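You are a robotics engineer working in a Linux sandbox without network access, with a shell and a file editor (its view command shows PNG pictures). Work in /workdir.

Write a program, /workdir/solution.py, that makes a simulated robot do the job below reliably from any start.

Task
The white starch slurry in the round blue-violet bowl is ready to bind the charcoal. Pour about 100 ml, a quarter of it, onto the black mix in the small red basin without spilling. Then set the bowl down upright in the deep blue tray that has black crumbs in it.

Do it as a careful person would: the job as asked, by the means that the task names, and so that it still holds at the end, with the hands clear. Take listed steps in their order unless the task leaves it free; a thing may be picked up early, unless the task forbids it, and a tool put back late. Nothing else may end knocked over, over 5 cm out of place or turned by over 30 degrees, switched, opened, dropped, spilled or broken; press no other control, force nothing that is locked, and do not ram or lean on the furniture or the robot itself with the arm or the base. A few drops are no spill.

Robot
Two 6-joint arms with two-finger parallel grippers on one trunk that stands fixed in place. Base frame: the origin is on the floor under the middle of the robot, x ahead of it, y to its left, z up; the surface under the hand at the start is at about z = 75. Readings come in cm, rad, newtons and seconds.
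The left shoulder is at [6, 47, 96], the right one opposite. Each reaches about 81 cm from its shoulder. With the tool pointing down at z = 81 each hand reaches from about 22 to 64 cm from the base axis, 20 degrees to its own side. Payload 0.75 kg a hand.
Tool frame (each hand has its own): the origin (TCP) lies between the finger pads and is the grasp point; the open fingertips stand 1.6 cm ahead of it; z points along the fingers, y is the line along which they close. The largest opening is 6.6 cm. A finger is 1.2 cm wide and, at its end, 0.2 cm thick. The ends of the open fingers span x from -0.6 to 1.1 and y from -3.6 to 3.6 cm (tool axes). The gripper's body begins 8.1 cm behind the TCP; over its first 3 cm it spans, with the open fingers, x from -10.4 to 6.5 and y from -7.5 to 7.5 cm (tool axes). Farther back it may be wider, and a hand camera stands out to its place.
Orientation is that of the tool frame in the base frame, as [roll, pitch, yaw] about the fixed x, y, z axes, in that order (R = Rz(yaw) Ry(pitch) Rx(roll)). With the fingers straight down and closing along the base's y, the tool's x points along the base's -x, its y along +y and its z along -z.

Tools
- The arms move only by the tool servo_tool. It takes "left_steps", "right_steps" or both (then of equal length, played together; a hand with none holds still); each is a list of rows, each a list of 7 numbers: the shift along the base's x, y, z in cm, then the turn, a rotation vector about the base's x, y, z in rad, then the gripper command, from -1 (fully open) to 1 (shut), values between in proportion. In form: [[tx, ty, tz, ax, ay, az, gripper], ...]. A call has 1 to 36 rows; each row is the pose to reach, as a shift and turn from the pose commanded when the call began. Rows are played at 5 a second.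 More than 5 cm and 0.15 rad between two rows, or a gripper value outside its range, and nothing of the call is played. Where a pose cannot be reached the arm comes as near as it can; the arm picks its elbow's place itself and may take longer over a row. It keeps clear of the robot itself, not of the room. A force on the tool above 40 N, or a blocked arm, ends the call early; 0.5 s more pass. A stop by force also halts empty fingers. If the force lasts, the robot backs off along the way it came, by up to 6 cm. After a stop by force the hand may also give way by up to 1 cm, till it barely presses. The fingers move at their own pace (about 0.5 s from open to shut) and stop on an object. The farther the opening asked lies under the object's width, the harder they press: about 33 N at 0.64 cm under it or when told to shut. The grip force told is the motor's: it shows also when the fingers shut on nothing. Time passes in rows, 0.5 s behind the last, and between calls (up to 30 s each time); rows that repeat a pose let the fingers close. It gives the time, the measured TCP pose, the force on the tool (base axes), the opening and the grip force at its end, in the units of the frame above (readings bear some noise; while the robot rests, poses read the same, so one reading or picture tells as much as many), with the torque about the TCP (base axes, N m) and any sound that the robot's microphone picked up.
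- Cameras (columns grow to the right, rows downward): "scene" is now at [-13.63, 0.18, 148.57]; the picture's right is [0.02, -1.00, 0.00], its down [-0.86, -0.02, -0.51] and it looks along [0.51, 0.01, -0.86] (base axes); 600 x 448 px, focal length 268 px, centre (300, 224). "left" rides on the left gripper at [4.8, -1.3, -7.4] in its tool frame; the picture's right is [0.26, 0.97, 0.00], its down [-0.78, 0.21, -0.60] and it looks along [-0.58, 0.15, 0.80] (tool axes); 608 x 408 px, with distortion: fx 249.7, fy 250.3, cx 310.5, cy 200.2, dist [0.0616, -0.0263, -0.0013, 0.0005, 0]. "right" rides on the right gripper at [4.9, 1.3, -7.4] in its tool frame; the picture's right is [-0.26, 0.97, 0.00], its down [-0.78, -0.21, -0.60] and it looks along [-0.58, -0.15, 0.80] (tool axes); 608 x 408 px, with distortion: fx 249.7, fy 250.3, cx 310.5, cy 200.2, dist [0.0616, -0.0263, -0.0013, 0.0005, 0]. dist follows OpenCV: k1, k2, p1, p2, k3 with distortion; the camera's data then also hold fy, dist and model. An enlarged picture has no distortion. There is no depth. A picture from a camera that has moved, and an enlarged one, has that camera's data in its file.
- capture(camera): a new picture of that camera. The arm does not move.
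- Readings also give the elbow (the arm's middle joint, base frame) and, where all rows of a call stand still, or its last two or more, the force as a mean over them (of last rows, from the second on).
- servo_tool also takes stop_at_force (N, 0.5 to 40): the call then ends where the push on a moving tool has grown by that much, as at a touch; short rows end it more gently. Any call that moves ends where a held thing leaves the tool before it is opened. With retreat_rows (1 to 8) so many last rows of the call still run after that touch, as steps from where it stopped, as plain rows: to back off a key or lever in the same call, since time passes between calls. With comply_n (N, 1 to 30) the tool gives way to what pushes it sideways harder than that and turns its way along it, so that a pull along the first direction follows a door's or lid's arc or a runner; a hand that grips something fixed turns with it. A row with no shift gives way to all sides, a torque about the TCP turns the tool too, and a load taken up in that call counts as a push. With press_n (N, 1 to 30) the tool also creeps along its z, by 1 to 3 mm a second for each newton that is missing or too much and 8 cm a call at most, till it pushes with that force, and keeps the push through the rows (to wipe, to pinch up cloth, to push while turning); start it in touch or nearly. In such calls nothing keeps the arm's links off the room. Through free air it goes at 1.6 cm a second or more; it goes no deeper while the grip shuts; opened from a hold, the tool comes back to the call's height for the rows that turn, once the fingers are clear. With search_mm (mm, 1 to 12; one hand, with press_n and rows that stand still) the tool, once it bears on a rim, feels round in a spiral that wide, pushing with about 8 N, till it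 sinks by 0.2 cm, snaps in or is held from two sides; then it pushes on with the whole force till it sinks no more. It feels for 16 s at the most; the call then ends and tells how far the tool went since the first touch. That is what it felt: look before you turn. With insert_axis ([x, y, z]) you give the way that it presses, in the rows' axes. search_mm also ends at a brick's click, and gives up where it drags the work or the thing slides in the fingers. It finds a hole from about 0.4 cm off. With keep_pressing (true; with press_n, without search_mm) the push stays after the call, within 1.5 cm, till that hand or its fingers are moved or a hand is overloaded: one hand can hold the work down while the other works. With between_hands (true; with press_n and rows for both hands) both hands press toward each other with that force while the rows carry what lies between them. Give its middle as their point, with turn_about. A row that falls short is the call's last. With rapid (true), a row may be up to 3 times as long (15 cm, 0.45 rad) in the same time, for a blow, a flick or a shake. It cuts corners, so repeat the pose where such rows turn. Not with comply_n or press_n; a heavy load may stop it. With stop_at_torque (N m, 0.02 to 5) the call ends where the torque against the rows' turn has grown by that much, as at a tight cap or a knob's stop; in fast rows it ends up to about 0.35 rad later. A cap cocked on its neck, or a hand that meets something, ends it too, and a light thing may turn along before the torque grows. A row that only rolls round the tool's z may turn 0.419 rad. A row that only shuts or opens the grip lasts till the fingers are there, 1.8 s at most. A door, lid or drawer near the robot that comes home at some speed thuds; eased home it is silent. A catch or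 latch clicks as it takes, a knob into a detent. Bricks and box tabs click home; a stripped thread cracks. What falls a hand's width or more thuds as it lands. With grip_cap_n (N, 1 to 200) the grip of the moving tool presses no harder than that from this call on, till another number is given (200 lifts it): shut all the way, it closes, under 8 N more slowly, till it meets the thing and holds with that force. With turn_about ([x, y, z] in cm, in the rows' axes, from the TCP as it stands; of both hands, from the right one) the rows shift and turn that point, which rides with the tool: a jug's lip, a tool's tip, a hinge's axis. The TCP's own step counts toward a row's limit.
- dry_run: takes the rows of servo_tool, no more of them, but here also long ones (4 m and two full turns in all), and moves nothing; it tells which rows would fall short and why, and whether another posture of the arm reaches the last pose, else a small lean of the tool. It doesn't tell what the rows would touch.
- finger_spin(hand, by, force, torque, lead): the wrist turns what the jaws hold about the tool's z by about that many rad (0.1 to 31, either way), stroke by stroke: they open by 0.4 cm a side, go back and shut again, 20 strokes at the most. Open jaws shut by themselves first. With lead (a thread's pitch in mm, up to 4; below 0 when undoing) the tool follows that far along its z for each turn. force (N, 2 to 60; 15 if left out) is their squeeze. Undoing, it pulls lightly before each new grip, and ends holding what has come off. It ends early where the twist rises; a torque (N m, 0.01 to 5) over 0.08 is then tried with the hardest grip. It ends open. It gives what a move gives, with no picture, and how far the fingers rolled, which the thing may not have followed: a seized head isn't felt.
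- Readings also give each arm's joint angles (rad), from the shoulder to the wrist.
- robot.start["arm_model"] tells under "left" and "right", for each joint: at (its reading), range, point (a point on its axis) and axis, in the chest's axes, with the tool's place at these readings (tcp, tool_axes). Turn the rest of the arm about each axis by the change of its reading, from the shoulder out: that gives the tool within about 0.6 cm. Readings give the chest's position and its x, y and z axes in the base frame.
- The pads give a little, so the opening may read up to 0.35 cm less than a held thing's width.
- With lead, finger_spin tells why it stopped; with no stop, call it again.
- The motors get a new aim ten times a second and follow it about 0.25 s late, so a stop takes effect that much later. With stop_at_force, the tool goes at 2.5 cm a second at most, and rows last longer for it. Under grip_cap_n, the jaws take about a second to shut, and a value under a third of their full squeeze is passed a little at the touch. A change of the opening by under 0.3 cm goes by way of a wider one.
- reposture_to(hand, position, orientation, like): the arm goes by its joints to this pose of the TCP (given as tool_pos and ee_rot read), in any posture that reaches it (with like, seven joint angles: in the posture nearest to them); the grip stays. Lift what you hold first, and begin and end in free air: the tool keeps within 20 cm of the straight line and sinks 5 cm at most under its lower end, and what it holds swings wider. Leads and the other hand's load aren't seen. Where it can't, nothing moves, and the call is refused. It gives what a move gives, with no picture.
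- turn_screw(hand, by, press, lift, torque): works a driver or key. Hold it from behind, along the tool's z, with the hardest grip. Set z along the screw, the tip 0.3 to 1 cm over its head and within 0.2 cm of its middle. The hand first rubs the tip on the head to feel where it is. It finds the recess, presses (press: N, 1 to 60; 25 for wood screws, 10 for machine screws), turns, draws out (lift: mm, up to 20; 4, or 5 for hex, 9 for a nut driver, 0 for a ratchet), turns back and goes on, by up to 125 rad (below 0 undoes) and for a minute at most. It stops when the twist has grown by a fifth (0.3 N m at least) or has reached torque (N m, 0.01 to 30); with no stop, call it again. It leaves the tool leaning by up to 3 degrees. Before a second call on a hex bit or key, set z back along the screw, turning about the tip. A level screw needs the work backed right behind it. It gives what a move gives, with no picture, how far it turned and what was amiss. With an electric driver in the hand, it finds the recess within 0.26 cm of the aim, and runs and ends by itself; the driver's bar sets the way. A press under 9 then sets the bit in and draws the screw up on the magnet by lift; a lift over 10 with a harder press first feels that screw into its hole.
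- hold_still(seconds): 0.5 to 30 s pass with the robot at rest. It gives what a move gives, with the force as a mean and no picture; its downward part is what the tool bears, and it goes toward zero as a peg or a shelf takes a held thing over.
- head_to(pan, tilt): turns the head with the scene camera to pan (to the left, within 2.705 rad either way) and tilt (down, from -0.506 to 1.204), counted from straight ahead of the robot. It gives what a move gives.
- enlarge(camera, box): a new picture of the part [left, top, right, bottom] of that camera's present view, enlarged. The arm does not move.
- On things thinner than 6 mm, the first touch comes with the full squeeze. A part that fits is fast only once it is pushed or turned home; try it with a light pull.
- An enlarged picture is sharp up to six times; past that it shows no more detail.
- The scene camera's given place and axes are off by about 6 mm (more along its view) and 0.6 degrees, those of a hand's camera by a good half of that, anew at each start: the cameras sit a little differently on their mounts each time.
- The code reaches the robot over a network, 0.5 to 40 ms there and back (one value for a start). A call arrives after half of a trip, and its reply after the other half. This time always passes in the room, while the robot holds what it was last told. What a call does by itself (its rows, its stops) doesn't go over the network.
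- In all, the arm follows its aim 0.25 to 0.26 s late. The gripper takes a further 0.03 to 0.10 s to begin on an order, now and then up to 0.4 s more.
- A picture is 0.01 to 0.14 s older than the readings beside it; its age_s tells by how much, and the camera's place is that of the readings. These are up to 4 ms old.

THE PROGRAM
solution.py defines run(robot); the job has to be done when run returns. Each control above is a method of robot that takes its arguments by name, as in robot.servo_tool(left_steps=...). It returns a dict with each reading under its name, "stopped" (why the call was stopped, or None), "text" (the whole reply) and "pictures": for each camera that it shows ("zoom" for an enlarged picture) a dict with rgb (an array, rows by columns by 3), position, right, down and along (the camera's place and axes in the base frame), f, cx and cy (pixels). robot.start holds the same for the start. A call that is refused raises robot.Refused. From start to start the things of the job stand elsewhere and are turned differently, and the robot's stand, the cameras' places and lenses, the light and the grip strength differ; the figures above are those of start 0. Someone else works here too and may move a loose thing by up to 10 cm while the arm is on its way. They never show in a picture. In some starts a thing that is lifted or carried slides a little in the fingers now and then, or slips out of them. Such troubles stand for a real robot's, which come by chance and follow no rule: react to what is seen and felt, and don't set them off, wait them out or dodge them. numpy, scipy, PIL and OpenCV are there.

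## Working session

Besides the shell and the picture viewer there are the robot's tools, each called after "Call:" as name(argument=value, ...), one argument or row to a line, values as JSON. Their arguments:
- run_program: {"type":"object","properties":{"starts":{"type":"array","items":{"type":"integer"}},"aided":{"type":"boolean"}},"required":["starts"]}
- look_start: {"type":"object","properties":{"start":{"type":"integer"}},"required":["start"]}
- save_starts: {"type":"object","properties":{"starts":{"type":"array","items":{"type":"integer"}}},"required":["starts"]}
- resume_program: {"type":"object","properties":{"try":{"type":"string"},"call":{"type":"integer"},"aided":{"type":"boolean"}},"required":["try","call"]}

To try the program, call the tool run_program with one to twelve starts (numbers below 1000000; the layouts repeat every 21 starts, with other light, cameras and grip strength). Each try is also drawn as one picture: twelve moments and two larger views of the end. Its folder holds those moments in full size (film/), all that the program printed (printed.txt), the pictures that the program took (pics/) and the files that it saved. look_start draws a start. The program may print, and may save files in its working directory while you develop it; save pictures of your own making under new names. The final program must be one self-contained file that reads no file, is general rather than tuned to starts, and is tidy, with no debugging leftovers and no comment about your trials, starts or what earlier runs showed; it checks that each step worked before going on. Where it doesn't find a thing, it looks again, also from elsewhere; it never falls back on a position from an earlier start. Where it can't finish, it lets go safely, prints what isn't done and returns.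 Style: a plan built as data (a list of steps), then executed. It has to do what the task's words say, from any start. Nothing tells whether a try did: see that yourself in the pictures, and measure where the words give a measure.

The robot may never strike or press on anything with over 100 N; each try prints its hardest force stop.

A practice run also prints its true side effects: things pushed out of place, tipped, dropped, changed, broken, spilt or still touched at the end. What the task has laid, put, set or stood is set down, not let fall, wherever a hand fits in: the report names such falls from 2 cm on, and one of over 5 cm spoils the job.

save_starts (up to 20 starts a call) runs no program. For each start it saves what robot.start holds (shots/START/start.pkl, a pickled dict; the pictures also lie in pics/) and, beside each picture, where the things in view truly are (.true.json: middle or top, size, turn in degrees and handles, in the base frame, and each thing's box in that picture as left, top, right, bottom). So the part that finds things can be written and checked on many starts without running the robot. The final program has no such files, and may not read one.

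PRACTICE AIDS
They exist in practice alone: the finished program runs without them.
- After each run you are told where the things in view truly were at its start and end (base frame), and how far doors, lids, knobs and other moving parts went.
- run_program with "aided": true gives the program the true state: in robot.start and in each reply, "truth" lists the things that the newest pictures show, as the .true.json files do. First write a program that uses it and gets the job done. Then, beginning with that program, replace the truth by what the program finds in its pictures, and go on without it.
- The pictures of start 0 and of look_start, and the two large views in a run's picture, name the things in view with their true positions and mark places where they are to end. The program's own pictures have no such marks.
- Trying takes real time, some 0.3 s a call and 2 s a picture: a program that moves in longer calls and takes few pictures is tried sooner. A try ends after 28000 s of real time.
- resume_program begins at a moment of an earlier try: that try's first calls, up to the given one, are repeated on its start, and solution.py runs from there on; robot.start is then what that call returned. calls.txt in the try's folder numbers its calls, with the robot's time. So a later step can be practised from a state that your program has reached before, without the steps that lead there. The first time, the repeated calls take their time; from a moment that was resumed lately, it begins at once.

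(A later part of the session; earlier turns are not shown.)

Call:
run_program(
  starts=[0],
  aided=true,
)

```text
start 0: the program ran to its end; ended at 5 s after 3 calls; force stops 0; side effects: none; picture: runs/004_start0/film.png
truly, at the start (base frame, cm): purple mixing bowl middle [33.8, 11.3, 80.1], turned -174.0 degrees; red basin middle [50.7, 35.3, 79.1], turned -10.0 degrees; blue tray top [38.9, -30.4, 75.4], turned 99.0 degrees; deep blue tray middle [38.9, -30.4, 78.0], turned 99.0 degrees; steel pipe mould middle [39.5, -36.7, 81.2], turned -158.0 degrees
truly, at the end (base frame, cm): purple mixing bowl middle [33.8, 11.3, 80.1], turned -174.0 degrees; red basin middle [50.7, 35.3, 79.1], turned -10.0 degrees; blue tray top [38.9, -30.4, 75.4], turned 99.0 degrees; steel pipe mould middle [39.5, -36.7, 81.2], turned -158.0 degrees; deep blue tray middle [38.9, -30.4, 78.0], turned 99.0 degrees
.009, -3.138]
right_contact_force: [-4.1, 1.3, -9.7]
right_wrist_torque: [-0.14, -0.36, -0.04]
right_gripper_width: 6.59
right_finger_force: 0.0
right_joint angles: [-0.274, -0.536, 0.0, 1.848, 0.005, 1.841, -0.278]
right_elbow: [-3.93, -43.95, 124.96]
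left joints allow a turn about the tool's z of: [2.618, -3.316]
right joints allow a turn about the tool's z of: [3.316, -2.618]
chest position: [-0.0, -0.01, 95.98]
chest axes: [[1.0, 0.0, 0.0], [0.0, 1.0, 0.0], [0.0, 0.0, 1.0]]
head pan, tilt: [0.024, 1.03] dict_keys(['stopped', 'text', 'time_s', 'left_tool_pos', 'left_ee_rot', 'left_contact_force', 'left_wrist_torque', 'left_gripper_width', 'left_finger_force', 'left_joint angles', 'left_elbow', 'right_tool_pos', 'right_ee_rot', 'right_contact_force', 'right_wrist_torque', 'right_gripper_width', 'right_finger_force', 'right_joint angles', 'right_elbow', "left joints allow a turn about the tool's z of", "right joints allow a turn about the tool's z of", 'chest position', 'chest axes', 'head pan, tilt', 'truth', 'pictures']) dict_keys([])
time_s: 4.9
left_tool_pos: [24.03, 52.05, 112.03]
left_ee_rot: [-3.128, -0.024, 3.142]
left_contact_force: [1.1, -0.7, -8.0]
left_wrist_torque: [0.16, -0.31, 0.04]
left_gripper_width: 6.6
left_finger_force: 0.0
left_joint angles: [-0.279, -0.525, 0.0, 1.859, 0.005, 1.836, -0.279]
left_elbow: [-3.24, 44.19, 124.73]
right_tool_pos: [23.91, -52.06, 112.59]
right_ee_rot: [3.133, -0.009, 3.141]
right_contact_force: [-3.1, 2.9, -8.3]
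right_wrist_torque: [-0.17, -0.32, -0.06]
right_gripper_width: 6.59
right_finger_force: 0.0
right_joint angles: [-0.281, -0.536, 0.0, 1.847, 0.005, 1.841, -0.281]
right_elbow: [-3.93, -43.95, 124.96]
chest position: [-0.0, -0.01, 95.98]
chest axes: [[1.0, 0.0, 0.0], [0.0, 1.0, 0.0], [0.0, 0.0, 1.0]]
head pan, tilt: [0.0, 0.901] dict_keys([])
taken dict_keys(['scene']) [{'name': 'purple mixing bowl', 'centre': [33.8, 11.3, 80.1], 'size': [22.6, 22.2, 10.3], 'yaw': -174.0, 'tilt': 0, 'foot_top_z': [75.0, 85.3]}, {'name': 'red basin', 'centre': [50.7, 35.3, 79.1], 'size': [17.9, 17.7, 8.2], 'yaw': -10.0, 'tilt': 0, 'foot_top_z': [75.0, 83.2]}, {'name': 'blue tray', 'top': [38.9, -30.4, 75.4], 'size': [32.8, 24.4], 'yaw': 99.0}, {'name': 'steel pipe mould', 'centre': [39.5, -36.7, 81.2], 'size': [4.1, 4.1, 11.6], 'yaw': -158.0, 'tilt': 0, 'foot_top_z': [75.4, 87.0]}, {'name': 'deep blue tray', 'centre': [38.9, -30.4, 78.0], 'size': [37.7, 29.3, 6.0], 'yaw': 99.0, 'tilt': 0, 'foot_top_z': [75.0, 81.0]}]
```

```bash
cd /workdir; ls -R runs/004_start0; cat runs/004_start0/calls.txt | cut -c1-300; head -c 600 runs/004_start0/printed.txt; cat > solution.py <<'E'
import numpy as np, pickle, os, time
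from scipy.spatial.transform import Rotation as Rot
def proj(p,P):
    d=np.array(P)-p['position']
    return np.array([p['cx']+p['f']*(d@p['right'])/(d@p['along']),p['cy']+p['f']*(d@p['down'])/(d@p['along'])])
def run(robot):
    s=robot.start
    def line(d,rv,n,g=-1): return [list(np.array(d)*(i+1)/n)+list(np.array(rv)*(i+1)/n)+[g] for i in range(n)]
    l=np.array(s['left_tool_pos']);r=np.array(s['right_tool_pos'])
    o=robot.servo_tool(left_steps=line(np.array([16,62,106])-l,[0,0,0],16),right_steps=line(np.array([16,-62,106])-r,[0,0,0],16))
    o=robot.head_to(pan=0,tilt=0.9)
    o=robot.capture(camera='scene')
    sc=o['pictures']['scene']
    out={'scene':sc}
    for t in o['truth']:
        if 'centre' in t:
            c=proj(sc,t['centre']); h=max(t['size'])*0.62*sc['f']/np.linalg.norm(t['centre']-sc['position'])+6
            z=robot.enlarge(camera='scene',box=[c[0]-h,c[1]-h,c[0]+h,c[1]+h])
            print(t['name'],h,z['text'],{k:(v if k!='rgb' else v.shape) for k,v in z['pictures']['zoom'].items()})
            out[t['name']]=z['pictures']['zoom']
    pickle.dump(out,open('z.pkl','wb'))
E
```

```text
runs/004_start0:
calls.txt
film
film.png
pics
printed.txt
solution.py
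z.pkl

runs/004_start0/film:
00_0s.png
01_0s.png
02_0s.png
03_5s.png
04_5s.png
05_5s.png
06_5s.png
07_5s.png
08_5s.png
09_5s.png
10_5s.png
11_5s.png

runs/004_start0/pics:
000_left.json
000_left.png
000_right.json
000_right.png
000_scene.json
000_scene.png
003_scene.json
003_scene.png
1 3.8 s servo_tool
2 4.9 s head_to
3 4.9 s capture
/workdir/runs/004_start0
[{'name': 'purple mixing bowl', 'centre': [33.8, 11.3, 80.1], 'size': [22.6, 22.2, 10.3], 'yaw': -174.0, 'tilt': 0, 'foot_top_z': [75.0, 85.3]}, {'name': 'red basin', 'centre': [50.7, 35.3, 79.1], 'size': [17.9, 17.7, 8.2], 'yaw': -10.0, 'tilt': 0, 'foot_top_z': [75.0, 83.2]}, {'name': 'blue tray', 'top': [38.9, -30.4, 75.4], 'size': [32.8, 24.4], 'yaw': 99.0}, {'name': 'deep blue tray', 'centre': [38.9, -30.4, 78.0], 'size': [37.7, 29.3, 6.0], 'yaw': 99.0, 'tilt': 0, 'foot_top_z': [75.0, 81.0]}, {'name': 'steel pipe mould', 'centre': [39.5, -36.7, 81.2], 'size': [4.1,
```

Call:
run_program(
  starts=[0],
  aided=true,
)

```text
start 0: the program ran to its end; ended at 5 s after 7 calls; force stops 0; side effects: none; picture: runs/005_start0/film.png
truly, at the start (base frame, cm): purple mixing bowl middle [33.8, 11.3, 80.1], turned -174.0 degrees; red basin middle [50.7, 35.3, 79.1], turned -10.0 degrees; blue tray top [38.9, -30.4, 75.4], turned 99.0 degrees; deep blue tray middle [38.9, -30.4, 78.0], turned 99.0 degrees; steel pipe mould middle [39.5, -36.7, 81.2], turned -158.0 degrees
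truly, at the end (base frame, cm): purple mixing bowl middle [33.8, 11.3, 80.1], turned -174.0 degrees; red basin middle [50.7, 35.3, 79.1], turned -10.0 degrees; blue tray top [38.9, -30.4, 75.4], turned 99.0 degrees; steel pipe mould middle [39.5, -36.7, 81.2], turned -158.0 degrees; low brown carton middle [43.3, 77.5, 79.7], turned 90.0 degrees
purple mixing bowl 50.415494164782224 4.44 times; it has an f, cx and cy of its own {'position': array([-12.79,  -0.  , 149.55]), 'right': array([-7.e-04, -1.e+00,  0.e+00]), 'down': array([-7.833e-01,  5.000e-04, -6.217e-01]), 'along': array([ 6.217e-01, -4.000e-04, -7.833e-01]), 'f': 1187.8, 'cx': 461.6, 'cy': 128.8, 'age_s': 0.037, 'rgb': (448, 600, 3)}
red basin 35.33680052594886 6.34 times; it has an f, cx and cy of its own {'position': array([-12.79,  -0.  , 149.55]), 'right': array([-7.e-04, -1.e+00,  0.e+00]), 'down': array([-7.833e-01,  5.000e-04, -6.217e-01]), 'along': array([ 6.217e-01, -4.000e-04, -7.833e-01]), 'f': 1695.1, 'cx': 933.0, 'cy': 330.1, 'age_s': 0.033, 'rgb': (448, 600, 3)}
steel pipe mould 26.56357210853852 8.42 times; it has an f, cx and cy of its own {'position': array([-12.79,  -0.  , 149.55]), 'right': array([-7.e-04, -1.e+00,  0.e+00]), 'down': array([-7.833e-01,  5.000e-04, -6.217e-01]), 'along': array([ 6.217e-01, -4.000e-04, -7.833e-01]), 'f': 2252.7, 'cx': -659.6, 'cy': 184.4, 'age_s': 0.04, 'rgb': (448, 600, 3)}
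low brown carton 64.80508381035457 3.46 times; it has an f, cx and cy of its own {'position': array([-12.79,  -0.  , 149.55]), 'right': array([-7.e-04, -1.e+00,  0.e+00]), 'down': array([-7.833e-01,  5.000e-04, -6.217e-01]), 'along': array([ 6.217e-01, -4.000e-04, -7.833e-01]), 'f': 924.7, 'cx': 1037.0, 'cy': 228.8, 'age_s': 0.037, 'rgb': (448, 600, 3)}
```

```bash
cd /workdir; ls runs/005_start0/pics; cat > mont.py <<'E'
import sys
from PIL import Image
out=sys.argv[1]; n=int(sys.argv[2]); fs=sys.argv[3:]
ims=[Image.open(f).convert('RGB') for f in fs]
w=max(i.width for i in ims);h=max(i.height for i in ims)
W=Image.new('RGB',(w*n,h*((len(ims)+n-1)//n)))
for k,i in enumerate(ims): W.paste(i,((k%n)*w,(k//n)*h))
W.save(out)
E
python3 mont.py m.png 2 runs/005_start0/pics/00[3-6]*.png
```

```text
000_left.json
000_left.png
000_right.json
000_right.png
000_scene.json
000_scene.png
003_scene.json
003_scene.png
004_zoom.json
004_zoom.png
005_zoom.json
005_zoom.png
006_zoom.json
006_zoom.png
007_zoom.json
007_zoom.png
```

View /workdir/m.png

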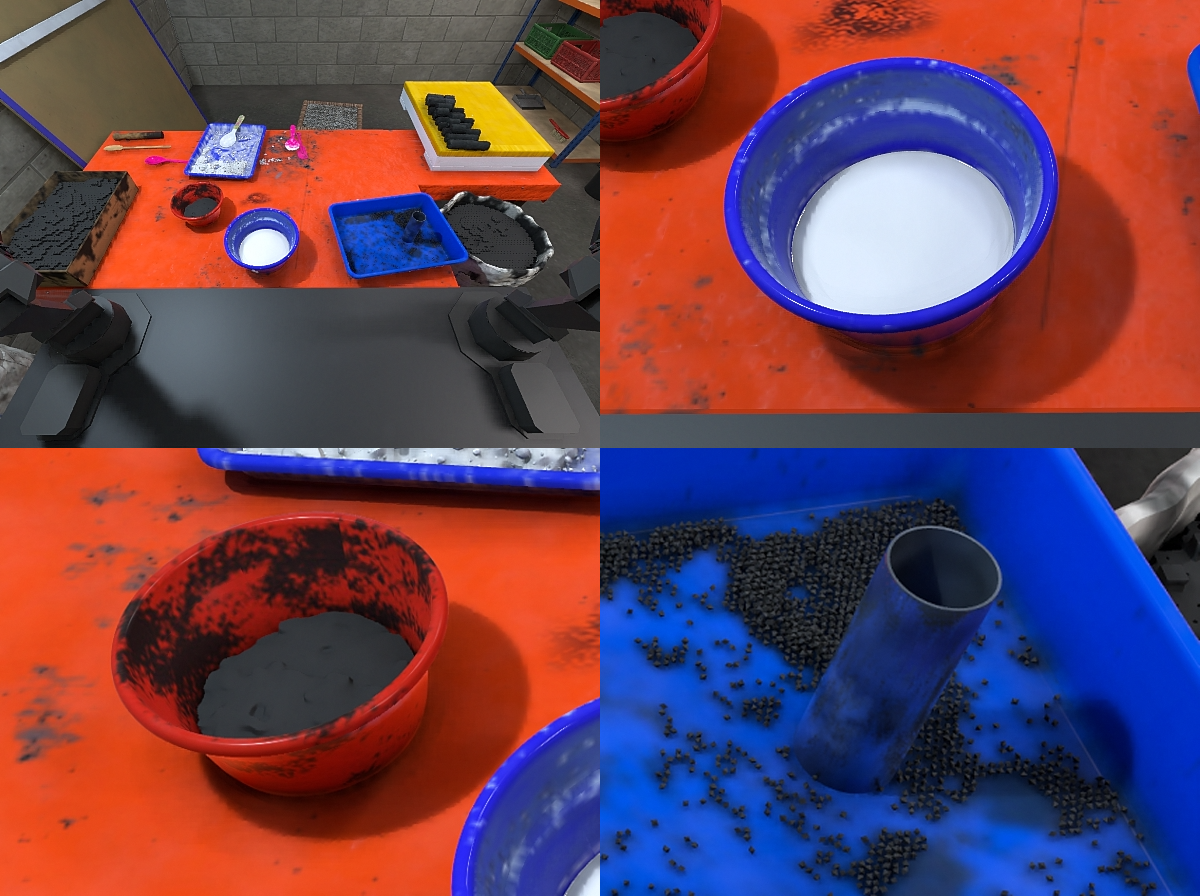

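```bash
cd /workdir; cat > dev.py <<'E'
import numpy as np, pickle, os, time
from scipy.spatial.transform import Rotation as Rot
def proj(p,P):
    d=np.array(P)-p['position']
    return np.stack([p['cx']+p['f']*(d@p['right'])/(d@p['along']),p['cy']+p['f']*(d@p['down'])/(d@p['along'])],-1)
def rz(a): return Rot.from_rotvec([0,0,a]).as_matrix()
def ry(a): return Rot.from_rotvec([0,a,0]).as_matrix()
def rx(a): return Rot.from_rotvec([a,0,0]).as_matrix()
DOWN=np.diag([-1.,1,-1])
rad=np.radians
class Dev:
    def __init__(s,robot):
        s.r=robot; s.o=robot.start; s.g={'left':-1,'right':-1}; s.log={}; s.truth={}
        s.upd(s.o)
    def upd(s,o):
        for t in o.get('truth') or []: s.truth[t['name']]=t
        if 'left_tool_pos' in o: s.o=o
        return o
    def pose(s,h): return np.array(s.o[h+'_tool_pos']),Rot.from_euler('xyz',s.o[h+'_ee_rot']).as_matrix()
    def rows(s,h,p,R,n,hold=0):
        p0,R0=s.pose(h); d=np.array(p)-p0; rv=Rot.from_matrix(R@R0.T).as_rotvec()
        u=np.arange(1,n+1)/n; u=(1-np.cos(np.pi*u))/2
        u=list(u)+[1]*hold
        return [list(d*k)+list(rv*k)+[s.g[h]] for k in u]
    def n(s,h,p,R,v=3,w=.09):
        p0,R0=s.pose(h)
        return int(min(34,max(2,np.ceil(max(np.linalg.norm(p-p0)/v,Rot.from_matrix(R@R0.T).magnitude()/w)))))
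    def go(s,v=3,w=.09,kw={},**t):
        n=max(s.n(h,np.array(p),R,v,w) for h,(p,R) in t.items())
        o=s.upd(s.r.servo_tool(**{h+'_steps':s.rows(h,p,R,n,2) for h,(p,R) in t.items()},**kw))
        for h,(p,R) in t.items():
            p1,R1=s.pose(h)
            print(h,'t',o['time_s'],'err',(p1-p).round(2),np.degrees(Rot.from_matrix(R1@R.T).as_rotvec()).round(1),'F',o[h+'_contact_force'],'T',o[h+'_wrist_torque'],'w',o[h+'_gripper_width'],o[h+'_finger_force'],'q',o[h+'_joint angles'],o['stopped'])
        return o
    def grip(s,h,g,n=5,**kw):
        s.g[h]=g
        o=s.upd(s.r.servo_tool(**{h+'_steps':[[0]*6+[g]]*n},**kw))
        print('grip',h,o[h+'_gripper_width'],o[h+'_finger_force'],o[h+'_contact_force'],o['stopped'])
    def cap(s,c,name):
        o=s.upd(s.r.capture(camera=c)); p=o['pictures'][c]; s.log[name]=dict(pic=p,truth=o.get('truth'),o={k:v for k,v in s.o.items() if k not in('pictures','arm_model')}); s.last=getattr(s,'last',{}); s.last[c]=p; return p
    def zoom(s,c,P,size,name):
        sc=s.last[c]; u=proj(sc,P); h=size*sc['f']/((np.array(P)-sc['position'])@sc['along'])
        o=s.upd(s.r.enlarge(camera=c,box=[u[0]-h,u[1]-h,u[0]+h,u[1]+h])); p=o['pictures']['zoom']
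        s.log[name]=dict(pic=p,truth=o.get('truth'),o={k:v for k,v in s.o.items() if k not in('pictures','arm_model')}); return p
    def save(s): pickle.dump(s.log,open('log.pkl','wb'))
E
cat > solution.py <<'E'
import sys; sys.path.insert(0,'/workdir')
from dev import *
def run(robot):
    D=Dev(robot)
    B=np.array(D.truth['purple mixing bowl']['centre'])
    D.go(left=([16,62,106],DOWN),right=([16,-62,106],DOWN))
    D.upd(robot.head_to(pan=0,tilt=0.9))
    D.cap('scene','s0'); D.zoom('scene',B,13,'b0')
    # side view with left camera
    R=rz(rad(-60))@ry(rad(-45))@DOWN
    D.go(left=([30,35,100],R))
    D.go(left=([B[0]-13,B[1]+21,88],R))
    D.cap('left','l1'); D.zoom('left',B,14,'l1z')
    D.cap('scene','s1'); D.zoom('scene',D.pose('left')[0]+[0,0,4],10,'s1z')
    D.go(left=([B[0]-13,B[1]+21,80],R))
    D.cap('left','l2'); D.zoom('left',B,14,'l2z')
    D.go(left=([B[0]-13,B[1]+21,100],R))
    D.go(left=([B[0]-8,B[1],98],DOWN))
    D.cap('left','l3')
    D.cap('scene','s3'); D.zoom('scene',D.pose('left')[0]+[0,0,4],9,'s3z')
    D.grip('left',1)
    D.cap('left','l4');D.zoom('scene',D.pose('left')[0]+[0,0,4],9,'s4z')
    D.save()
E
```

```text
(no output)
```

Call:
run_program(
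  starts=[4],
  aided=true,
)

```text
start 4: the program ran to its end; ended at 22 s after 21 calls; force stops 0; side effects: none; picture: runs/006_start4/film.png
truly, at the start (base frame, cm): purple mixing bowl middle [47.0, 2.0, 80.1], turned 90.0 degrees; red basin middle [49.7, 37.8, 79.1], turned -53.0 degrees; blue tray top [41.9, -35.7, 75.4], turned 79.0 degrees; deep blue tray middle [41.9, -35.7, 78.0], turned 79.0 degrees; steel pipe mould middle [40.3, -41.8, 81.2], turned -178.0 degrees
truly, at the end (base frame, cm): purple mixing bowl middle [47.0, 2.0, 80.1], turned 90.0 degrees; red basin middle [49.7, 37.8, 79.1], turned -53.0 degrees; blue tray top [41.9, -35.7, 75.4], turned 79.0 degrees; steel pipe mould middle [40.3, -41.8, 81.2], turned -178.0 degrees; deep blue tray middle [41.9, -35.7, 78.0], turned 79.0 degrees
left t 4.5 err [-0.21 -0.22  0.4 ] [-1.8  0.1 -0.1] F [-3.2, -7.6, -7.1] T [-0.36, 0.19, 0.03] w 6.56 0.0 q [-1.002, -0.586, 0.0, 2.089, 0.014, 1.667, -1.002] None
right t 4.5 err [-0.23  0.28  0.4 ] [ 1.5 -0.2 -0.2] F [-3.5, 8.2, -6.4] T [0.37, 0.25, -0.04] w 6.58 0.0 q [-1.005, -0.593, 0.0, 2.091, 0.016, 1.665, -1.0] None
left t 9.7 err [0.07 0.37 0.31] [-0.2 -0.4  0.6] F [0.0, 2.3, 5.9] T [0.0, 0.29, -0.29] w 6.56 0.1 q [-0.035, -0.581, 0.0, 2.492, 0.85, 0.977, -1.478] None
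left t 11.8 err [-0.38  0.19 -0.41] [-0.   0.4 -0. ] F [-8.8, 7.7, 2.8] T [-0.28, 0.08, -0.32] w 6.56 0.0 q [0.511, 0.0, 0.0, 2.51, 1.749, 0.379, -2.159] None
left t 13.5 err [ 0.4  -0.08  0.22] [ 0.3 -0.4  0.1] F [-0.2, 0.8, 6.8] T [0.46, 0.13, 0.05] w 6.56 0.1 q [0.511, 0.307, 0.0, 2.508, 2.349, 0.522, -2.824] None
left t 15.9 err [-0.3  -0.12 -1.13] [ 0.7  1.3 -0.3] F [-1.6, -1.0, -10.2] T [-0.14, -0.3, 0.31] w 6.56 0.1 q [0.52, -0.284, 0.0, 2.309, 0.742, 0.559, -1.056] None
left t 19.8 err [ 0.51 -0.01  0.4 ] [ 1.5 -1.4 -0.4] F [5.5, -5.6, 3.0] T [0.37, 0.19, 0.0] w 6.56 0.1 q [0.942, 0.956, 0.0, 0.276, -0.037, 1.916, 0.923] None
grip left 0.01 25.7 [-4.1, 7.8, -0.7] None
```

```bash
cd /workdir; ls runs/006_start4/pics/*.png | tail -n +6 | xargs python3 mont.py m.png 3;  ls runs/006_start4/pics/*.png
```

```text
runs/006_start4/pics/000_left.png
runs/006_start4/pics/000_right.png
runs/006_start4/pics/000_scene.png
runs/006_start4/pics/004_scene.png
runs/006_start4/pics/005_zoom.png
runs/006_start4/pics/009_left.png
runs/006_start4/pics/010_zoom.png
runs/006_start4/pics/011_scene.png
runs/006_start4/pics/012_zoom.png
runs/006_start4/pics/014_left.png
runs/006_start4/pics/015_zoom.png
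runs/006_start4/pics/019_left.png
runs/006_start4/pics/020_scene.png
runs/006_start4/pics/021_zoom.png
runs/006_start4/pics/023_left.png
runs/006_start4/pics/024_zoom.png
```

View /workdir/m.png

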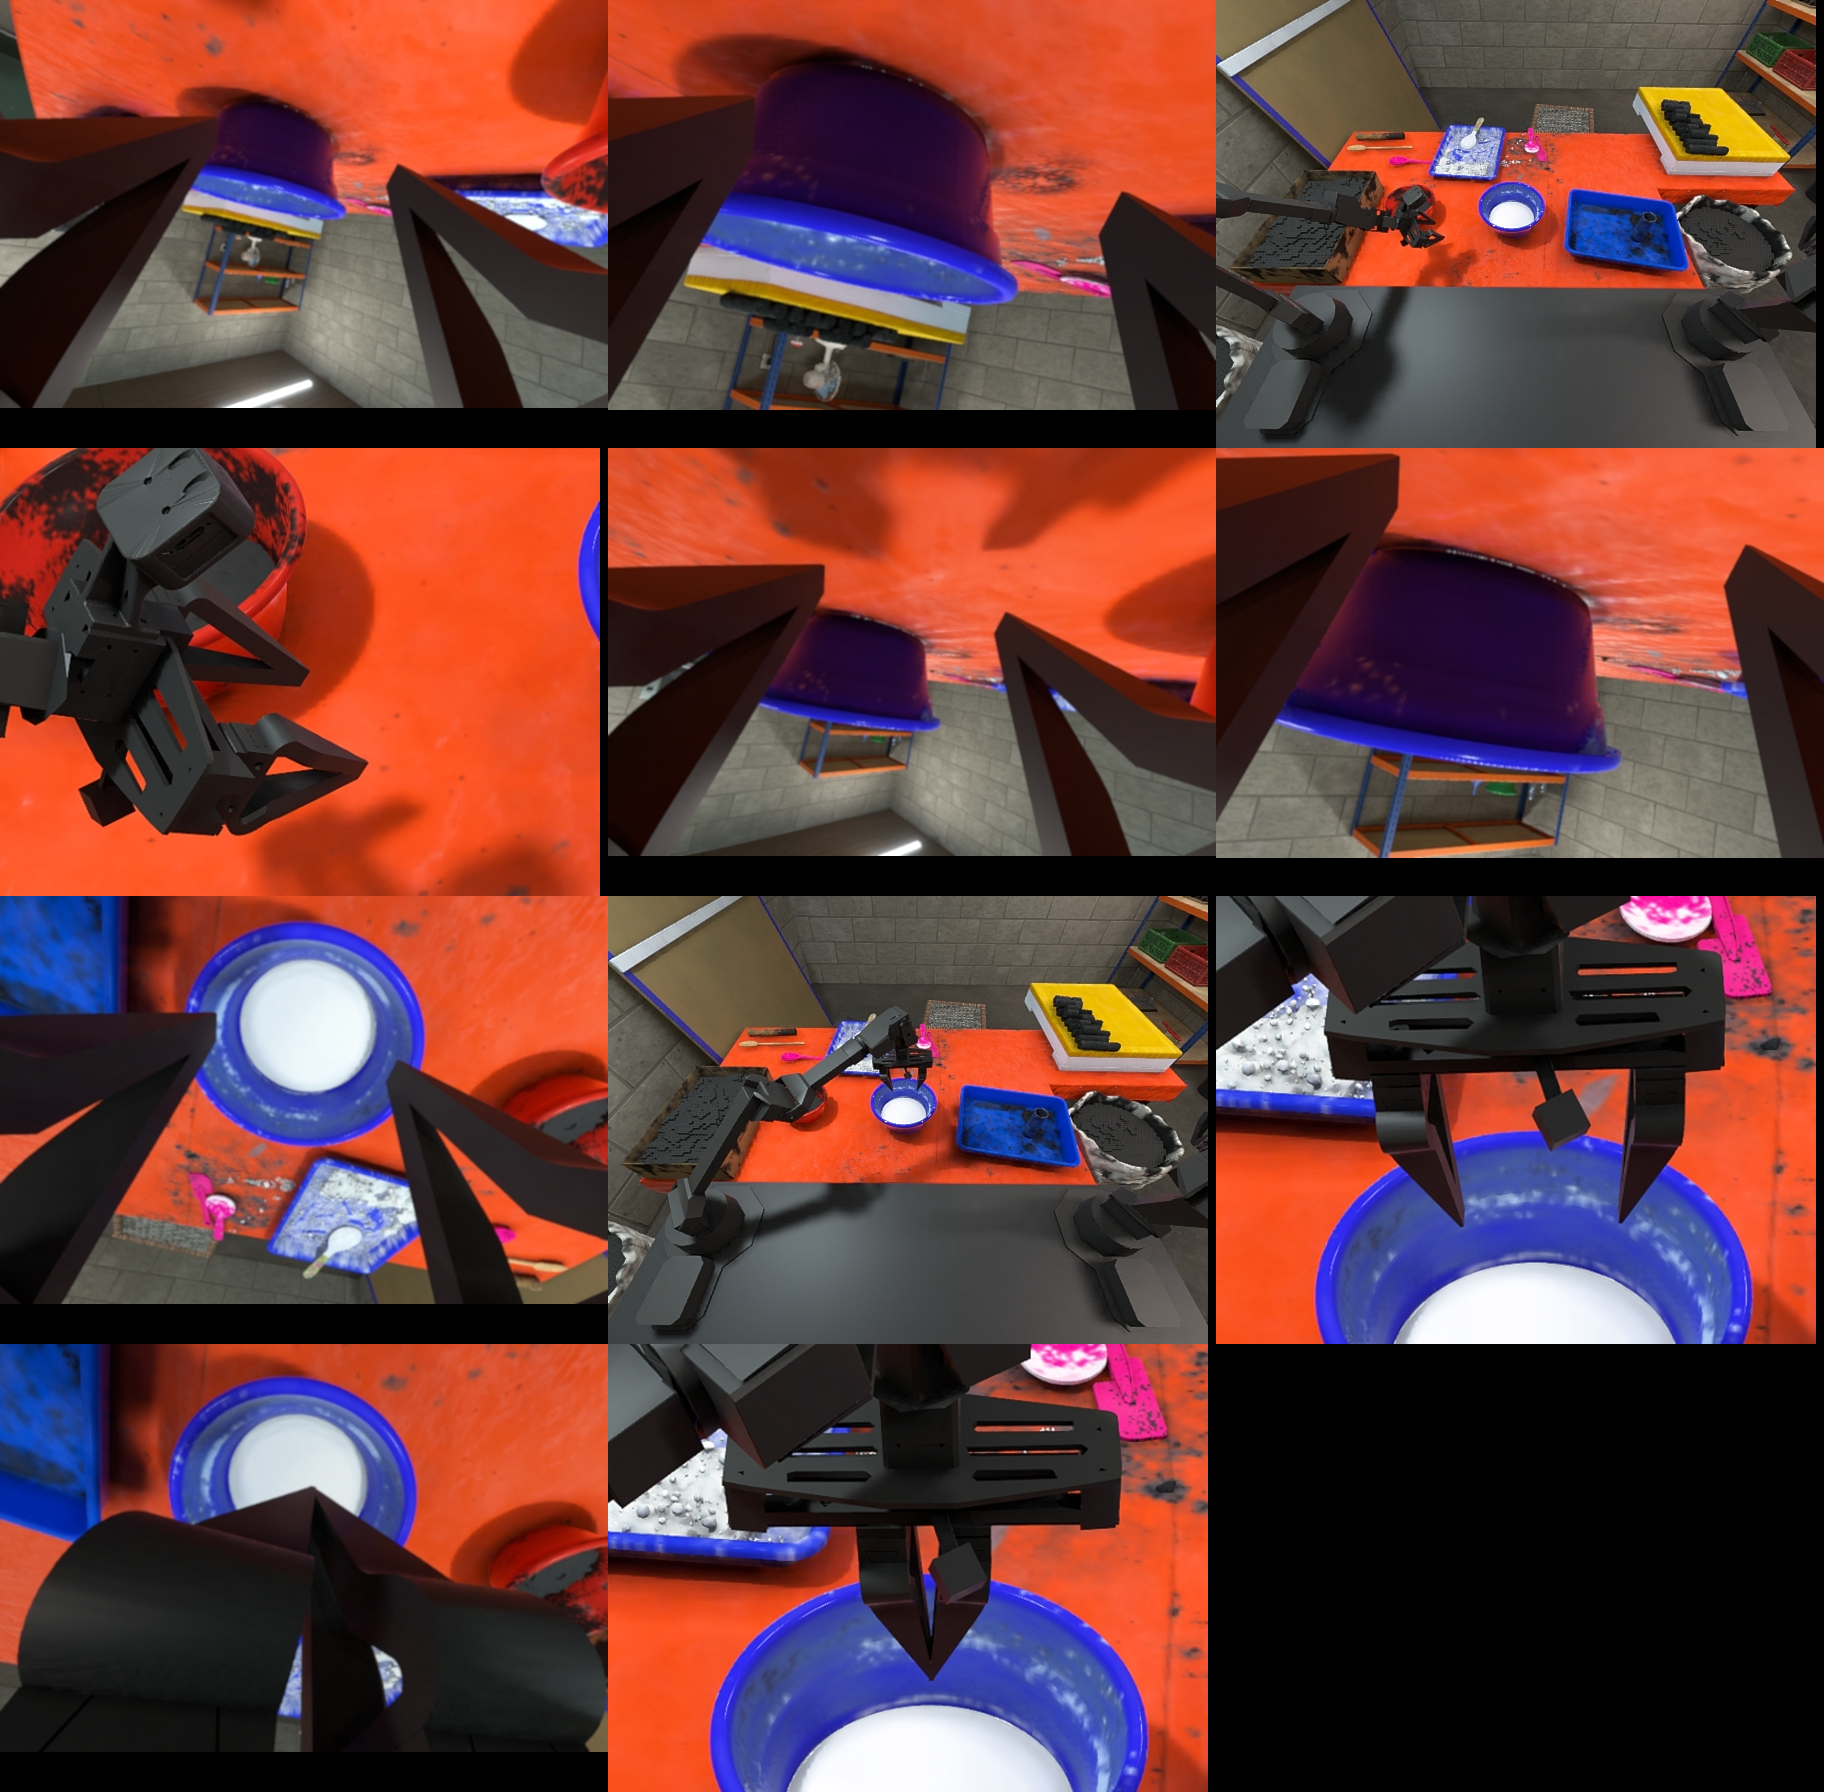

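```bash
cd /workdir; cat > solution.py <<'E'
import sys; sys.path.insert(0,'/workdir')
from dev import *
def run(robot):
    D=Dev(robot)
    D.go(left=([30,30,106],DOWN),right=([16,-62,106],DOWN))
    D.upd(robot.head_to(pan=0,tilt=0.9))
    D.cap('scene','s0')
    for k,(depth,lean) in enumerate([(1.5,15),(3,15),(4.5,15),(3,25)]):
        B=np.array(D.truth['purple mixing bowl']['centre'])
        az=rad(90); e=np.array([np.cos(az),np.sin(az),0])
        R=rz(az-np.pi/2)@rx(rad(-lean))@DOWN
        P=np.array([B[0],B[1],85.3-depth])+e*(10.4-0.25*depth)
        print('--',depth,lean,R[:,2])
        D.go(left=(P-R[:,2]*8,R))
        D.go(left=(P,R),v=1.5)
        D.go(left=(P,R),v=1.5)
        D.zoom('scene',B+[0,4,3],15,f'a{k}'); print(D.truth['purple mixing bowl'])
        D.grip('left',0,3);D.grip('left',1)
        D.zoom('scene',B+[0,4,3],15,f'b{k}'); print(D.truth['purple mixing bowl'])
        p,Rn=D.pose('left')
        D.go(left=(p+[0,0,5],Rn),v=1)
        D.zoom('scene',B+[0,4,3],15,f'c{k}'); print(D.truth['purple mixing bowl'])
        D.cap('left',f'l{k}')
        p1,R1=D.pose('left')
        D.go(left=(p1-[0,0,5],R1),v=1)
        D.grip('left',0.5,3);D.grip('left',0,3);D.grip('left',-1)
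        D.go(left=(P-R[:,2]*8,R))
        D.cap('scene','s0');print(D.truth['purple mixing bowl'])
    D.save()
E
```

```text
(no output)
```

Call:
run_program(
  starts=[4],
  aided=true,
)

```text
start 4: the program ran to its end; ended at 78 s after 67 calls; force stops 0; side effects: none; picture: runs/007_start4/film.png
truly, at the start (base frame, cm): purple mixing bowl middle [47.0, 2.0, 80.1], turned 90.0 degrees; red basin middle [49.7, 37.8, 79.1], turned -53.0 degrees; blue tray top [41.9, -35.7, 75.4], turned 79.0 degrees; deep blue tray middle [41.9, -35.7, 78.0], turned 79.0 degrees; steel pipe mould middle [40.3, -41.8, 81.2], turned -178.0 degrees
truly, at the end (base frame, cm): purple mixing bowl middle [49.7, 2.2, 80.1], turned 102.0 degrees; red basin middle [49.7, 37.8, 79.1], turned -53.0 degrees; blue tray top [41.9, -35.7, 75.4], turned 79.0 degrees; starch lump middle [81.6, 1.9, 75.4], turned -120.0 degrees; steel pipe mould middle [40.3, -41.8, 81.2], turned -178.0 degrees; shallow starch tray middle [86.9, 21.4, 76.7], turned 85.0 degrees; charcoal lump middle [77.7, -13.3, 75.4], turned 90.0 degrees
29] None
{'name': 'purple mixing bowl', 'centre': [47.5, 2.4, 80.9], 'size': [22.6, 22.2, 10.3], 'yaw': 96.0, 'tilt': 7, 'foot_top_z': [74.0, 87.9]}
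left t 54.4 err [ 0.99 -0.75  4.01] [-2.9 -3.2 -0.1] F [2.5, -2.3, 8.0] T [-0.45, 0.21, -0.26] w 0.5 33.0 q [0.635, 0.77, 0.0, 1.243, 0.26, 0.981, 0.49] None
grip left 1.61 0.0 [4.7, -3.6, 5.1] None
grip left 3.3 0.0 [4.4, -4.9, 4.8] None
grip left 6.6 0.0 [3.8, -3.3, 3.4] None
left t 60.1 err [-0.43  0.16 -2.32] [ 1.3  1.9 -0.2] F [-1.1, 0.9, -8.7] T [-0.29, -0.32, 0.11] w 6.6 0.0 q [0.6, 0.668, 0.0, 1.251, 0.241, 1.126, 0.506] None
{'name': 'purple mixing bowl', 'centre': [48.7, 1.8, 80.1], 'size': [22.6, 22.2, 10.3], 'yaw': 96.0, 'tilt': 0, 'foot_top_z': [75.0, 85.3]}
-- 3 25 [ 0.         -0.42261826 -0.90630779]
left t 61.7 err [ 0.38 -0.22  0.45] [-0.1 -0.2  0.7] F [20.8, -11.2, -0.8] T [0.24, 0.29, -0.18] w 6.6 0.0 q [0.508, 0.559, 0.0, 1.36, 0.44, 1.038, 0.328] None
left t 63.8 err [0.26 0.22 1.99] [-1.3 -1.9  0. ] F [2.3, -0.2, 4.8] T [0.2, 0.31, -0.23] w 6.6 0.0 q [0.559, 0.668, 0.0, 1.377, 0.489, 0.876, 0.276] None
left t 65.2 err [-0.32  0.17 -0.42] [0.1 0.5 0.1] F [-16.9, 11.3, 2.3] T [-0.18, -0.18, 0.13] w 6.6 0.1 q [0.565, 0.717, 0.0, 1.365, 0.483, 0.883, 0.29] None
{'name': 'purple mixing bowl', 'centre': [48.7, 1.8, 80.1], 'size': [22.6, 22.2, 10.3], 'yaw': 96.0, 'tilt': 0, 'foot_top_z': [75.0, 85.3]}
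grip left 3.3 0.1 [-7.4, 5.7, 3.1] None
grip left 0.55 33.7 [-7.2, 5.2, 3.4] None
{'name': 'purple mixing bowl', 'centre': [49.6, 2.1, 80.2], 'size': [22.6, 22.2, 10.3], 'yaw': 102.0, 'tilt': 1, 'foot_top_z': [74.9, 85.5]}
left t 70.2 err [-0.7   0.57 -3.64] [ 2.6  3.2 -0.4] F [-0.8, -0.5, -15.9] T [0.33, -0.22, 0.2] w 0.55 33.5 q [0.571, 0.707, 0.0, 1.323, 0.429, 0.993, 0.361] None
{'name': 'purple mixing bowl', 'centre': [48.7, 2.6, 81.2], 'size': [22.6, 22.2, 10.3], 'yaw': 101.0, 'tilt': 3, 'foot_top_z': [75.3, 87.1]}
left t 72.2 err [ 0.73 -0.48  3.7 ] [-2.1 -2.9  0.1] F [1.8, 0.2, 4.6] T [0.64, 0.66, -0.29] w 0.55 33.3 q [0.569, 0.723, 0.0, 1.349, 0.468, 0.897, 0.304] None
grip left 1.66 0.0 [3.2, -2.0, 2.6] None
grip left 3.27 0.1 [7.2, -4.9, 3.5] None
grip left 6.54 0.1 [-2.0, 1.3, 2.6] None
left t 78.3 err [-0.04 -0.07 -1.46] [ 0.7  1.1 -0.1] F [17.8, -10.6, -3.9] T [-0.21, -0.34, 0.18] w 6.54 0.1 q [0.51, 0.586, 0.0, 1.375, 0.445, 1.026, 0.307] None
{'name': 'purple mixing bowl', 'centre': [49.7, 2.2, 80.1], 'size': [22.6, 22.2, 10.3], 'yaw': 102.0, 'tilt': 0, 'foot_top_z': [75.0, 85.3]}
```

```bash
cd /workdir; sed "s/'name': 'purple mixing bowl', //; s/'size': \[22.6, 22.2, 10.3\], //" runs/007_start4/printed.txt | head -60; python3 - <<'E'
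import pickle
from PIL import Image
L=pickle.load(open('runs/007_start4/log.pkl','rb'))
W=Image.new('RGB',(1800,448*4))
for k in range(4):
    for j,n in enumerate('bcl'): W.paste(Image.fromarray(L[f'{n}{k}']['pic']['rgb']),(600*j,448*k))
W.save('m.png')
E
```

```text
left t 4.3 err [ 0.1  -0.02  0.07] [-0.   0.5  0. ] F [10.4, -7.9, 7.8] T [0.36, 0.28, 0.03] w 6.56 0.0 q [0.613, -0.206, 0.0, 1.796, 0.005, 1.56, 0.611] None
right t 4.3 err [-0.23  0.29  0.33] [ 1.5 -0.2 -0.2] F [-3.5, 8.2, -6.5] T [0.36, 0.26, -0.04] w 6.58 0.0 q [-1.004, -0.593, 0.0, 2.094, 0.016, 1.662, -1.0] None
-- 1.5 15 [ 0.         -0.25881905 -0.96592583]
left t 8.4 err [-0.62  0.34 -0.12] [ 0.2  0.3 -0.1] F [-16.6, 10.7, -1.0] T [0.3, 0.21, -0.13] w 6.56 0.0 q [0.595, 0.52, 0.0, 1.332, 0.237, 1.157, 0.513] None
left t 10.6 err [0.27 0.12 0.27] [-0.5 -0.5  0.5] F [-3.2, 4.1, 3.0] T [0.31, 0.3, -0.15] w 6.56 0.1 q [0.623, 0.67, 0.0, 1.33, 0.255, 0.988, 0.506] None
left t 11.9 err [-0.01 -0.04 -0.11] [ 0.1 -0.3 -0.1] F [-13.0, 10.4, 1.2] T [-0.24, -0.33, 0.1] w 6.56 0.2 q [0.63, 0.677, 0.0, 1.33, 0.248, 0.99, 0.506] None
{'centre': [47.0, 2.0, 80.1], 'yaw': 90.0, 'tilt': 0, 'foot_top_z': [75.0, 85.3]}
grip left 3.3 0.1 [-15.2, 11.2, 0.4] None
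grip left 1.09 32.8 [-12.0, 9.6, 2.1] None
{'centre': [47.0, 1.6, 80.2], 'yaw': 90.0, 'tilt': 0, 'foot_top_z': [74.9, 85.4]}
left t 16.9 err [-0.5   0.28 -2.83] [ 1.8  2.3 -0.6] F [-2.1, 0.0, -12.4] T [-0.24, -0.32, 0.0] w 0.95 32.9 q [0.63, 0.661, 0.0, 1.276, 0.241, 1.112, 0.529] None
{'centre': [46.6, 2.5, 81.1], 'yaw': 92.0, 'tilt': 8, 'foot_top_z': [74.1, 88.1]}
left t 18.9 err [ 0.8  -0.45  3.59] [-2.4 -2.9  0.7] F [4.9, -2.4, 7.9] T [-0.34, 0.43, -0.14] w 0.98 32.8 q [0.627, 0.67, 0.0, 1.318, 0.262, 0.997, 0.504] None
grip left 1.7 0.4 [4.3, -1.5, 5.5] None
grip left 3.27 0.0 [7.5, -2.5, 3.3] None
grip left 6.61 0.1 [-4.1, 4.3, 2.8] None
left t 24.8 err [-0.47 -0.09 -2.07] [ 1.4  1.9 -0.3] F [-4.0, 1.2, -9.4] T [-0.28, -0.31, 0.06] w 6.61 0.1 q [0.602, 0.578, 0.0, 1.299, 0.234, 1.169, 0.518] None
{'centre': [47.6, 1.7, 80.1], 'yaw': 92.0, 'tilt': 0, 'foot_top_z': [75.0, 85.3]}
-- 3 15 [ 0.         -0.25881905 -0.96592583]
left t 26.2 err [-0.03  0.07  0.56] [ 0.  -0.1  0.1] F [-7.5, 4.5, -5.1] T [0.31, 0.3, -0.08] w 6.61 0.1 q [0.599, 0.578, 0.0, 1.264, 0.236, 1.161, 0.52] None
left t 28.3 err [0.56 0.01 1.79] [-1.4 -2.   0.5] F [4.5, -2.5, 6.3] T [0.32, 0.34, -0.11] w 6.61 0.1 q [0.627, 0.691, 0.0, 1.293, 0.255, 0.974, 0.504] None
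left t 29.6 err [-0.27  0.15 -0.47] [ 0.4  0.5 -0.2] F [-17.8, 13.7, 0.5] T [-0.12, -0.41, 0.11] w 6.61 0.1 q [0.634, 0.735, 0.0, 1.29, 0.253, 0.988, 0.503] None
{'centre': [47.6, 1.7, 80.1], 'yaw': 92.0, 'tilt': 0, 'foot_top_z': [75.0, 85.3]}
grip left 3.26 0.2 [1.0, 0.8, 2.8] None
grip left 0.89 33.0 [-11.0, 9.3, 2.4] None
{'centre': [47.7, 1.7, 80.2], 'yaw': 92.0, 'tilt': 1, 'foot_top_z': [74.9, 85.5]}
left t 34.7 err [-0.6   0.44 -2.91] [ 2.1  2.3 -0.1] F [-2.1, 0.9, -12.5] T [-0.22, -0.41, 0.14] w 0.6 32.9 q [0.634, 0.712, 0.0, 1.243, 0.241, 1.101, 0.531] None
{'centre': [47.1, 2.5, 81.1], 'yaw': 93.0, 'tilt': 9, 'foot_top_z': [73.8, 88.4]}
left t 36.7 err [ 0.85 -0.75  3.99] [-2.9 -3.1 -0.1] F [4.0, -2.1, 9.5] T [-0.77, 0.37, -0.24] w 0.61 33.4 q [0.634, 0.721, 0.0, 1.274, 0.265, 0.995, 0.492] None
grip left 1.61 0.1 [3.8, -2.8, 5.2] None
grip left 3.33 0.1 [6.0, -4.6, 4.2] None
grip left 6.6 0.0 [-5.8, 3.9, 2.9] None
left t 42.6 err [-0.33  0.05 -2.05] [ 1.2  1.8 -0.3] F [7.8, -5.9, -4.9] T [-0.07, 0.02, 0.02] w 6.6 0.1 q [0.602, 0.625, 0.0, 1.269, 0.237, 1.148, 0.513] None
{'centre': [48.2, 1.7, 80.1], 'yaw': 94.0, 'tilt': 0, 'foot_top_z': [75.0, 85.3]}
-- 4.5 15 [ 0.         -0.25881905 -0.96592583]
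left t 44.0 err [-0.12  0.09  0.22] [0.3 0.2 0. ] F [-4.4, 3.8, -6.2] T [0.1, 0.38, -0.05] w 6.6 0.0 q [0.6, 0.623, 0.0, 1.244, 0.234, 1.14, 0.517] None
left t 46.1 err [ 0.72 -0.12  1.99] [-1.4 -2.1  0.7] F [5.4, -3.4, 4.9] T [0.32, 0.32, -0.04] w 6.6 0.1 q [0.627, 0.738, 0.0, 1.253, 0.255, 0.963, 0.506] None
left t 47.4 err [-0.06  0.06 -0.1 ] [-0.1 -0.2 -0.2] F [-2.8, 2.9, 3.5] T [-0.11, -0.41, 0.05] w 6.6 0.0 q [0.632, 0.775, 0.0, 1.253, 0.257, 0.97, 0.496] None
{'centre': [48.2, 1.7, 80.1], 'yaw': 94.0, 'tilt': 0, 'foot_top_z': [75.0, 85.3]}
grip left 3.3 0.0 [-8.0, 6.1, 2.2] None
grip left 0.73 33.1 [2.3, 0.0, 5.3] None
{'centre': [48.2, 1.7, 80.2], 'yaw': 94.0, 'tilt': 0, 'foot_top_z': [75.0, 85.4]}
left t 52.5 err [-0.84  0.59 -3.39] [2.9 2.7 0.2] F [-3.5, 2.3, -13.5] T [0.13, -0.32, 0.13] w 0.49 33.0 q [0.637, 0.759, 0.0, 1.22, 0.236, 1.086, 0.529] None
{'centre': [47.5, 2.4, 80.9], 'yaw': 96.0, 'tilt': 7, 'foot_top_z': [74.0, 87.9]}
left t 54.4 err [ 0.99 -0.75  4.01] [-2.9 -3.2 -0.1] F [2.5, -2.3, 8.0] T [-0.45, 0.21, -0.26] w 0.5 33.0 q [0.635, 0.77, 0.0, 1.243, 0.26, 0.981, 0.49] None
grip left 1.61 0.0 [4.7, -3.6, 5.1] None
grip left 3.3 0.0 [4.4, -4.9, 4.8] None
grip left 6.6 0.0 [3.8, -3.3, 3.4] None
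left t 60.1 err [-0.43  0.16 -2.32] [ 1.3  1.9 -0.2] F [-1.1, 0.9, -8.7] T [-0.29, -0.32, 0.11] w 6.6 0.0 q [0.6, 0.668, 0.0, 1.251, 0.241, 1.126, 0.506] None
{'centre': [48.7, 1.8, 80.1], 'yaw': 96.0, 'tilt': 0, 'foot_top_z': [75.0, 85.3]}
-- 3 25 [ 0.         -0.42261826 -0.90630779]
left t 61.7 err [ 0.38 -0.22  0.45] [-0.1 -0.2  0.7] F [20.8, -11.2, -0.8] T [0.24, 0.29, -0.18] w 6.6 0.0 q [0.508, 0.559, 0.0, 1.36, 0.44, 1.038, 0.328] None
left t 63.8 err [0.26 0.22 1.99] [-1.3 -1.9  0. ] F [2.3, -0.2, 4.8] T [0.2, 0.31, -0.23] w 6.6 0.0 q [0.559, 0.668, 0.0, 1.377, 0.489, 0.876, 0.276] None
left t 65.2 err [-0.32  0.17 -0.42] [0.1 0.5 0.1] F [-16.9, 11.3, 2.3] T [-0.18, -0.18, 0.13] w 6.6 0.1 q [0.565, 0.717, 0.0, 1.365, 0.483, 0.883, 0.29] None
{'centre': [48.7, 1.8, 80.1], 'yaw': 96.0, 'tilt': 0, 'foot_top_z': [75.0, 85.3]}
grip left 3.3 0.1 [-7.4, 5.7, 3.1] None
grip left 0.55 33.7 [-7.2, 5.2, 3.4] None
{'centre': [49.6, 2.1, 80.2], 'yaw': 102.0, 'tilt': 1, 'foot_top_z': [74.9, 85.5]}
left t 70.2 err [-0.7   0.57 -3.64] [ 2.6  3.2 -0.4] F [-0.8, -0.5, -15.9] T [0.33, -0.22, 0.2] w 0.55 33.5 q [0.571, 0.707, 0.0, 1.323, 0.429, 0.993, 0.361] None
{'centre': [48.7, 2.6, 81.2], 'yaw': 101.0, 'tilt': 3, 'foot_top_z': [75.3, 87.1]}
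```

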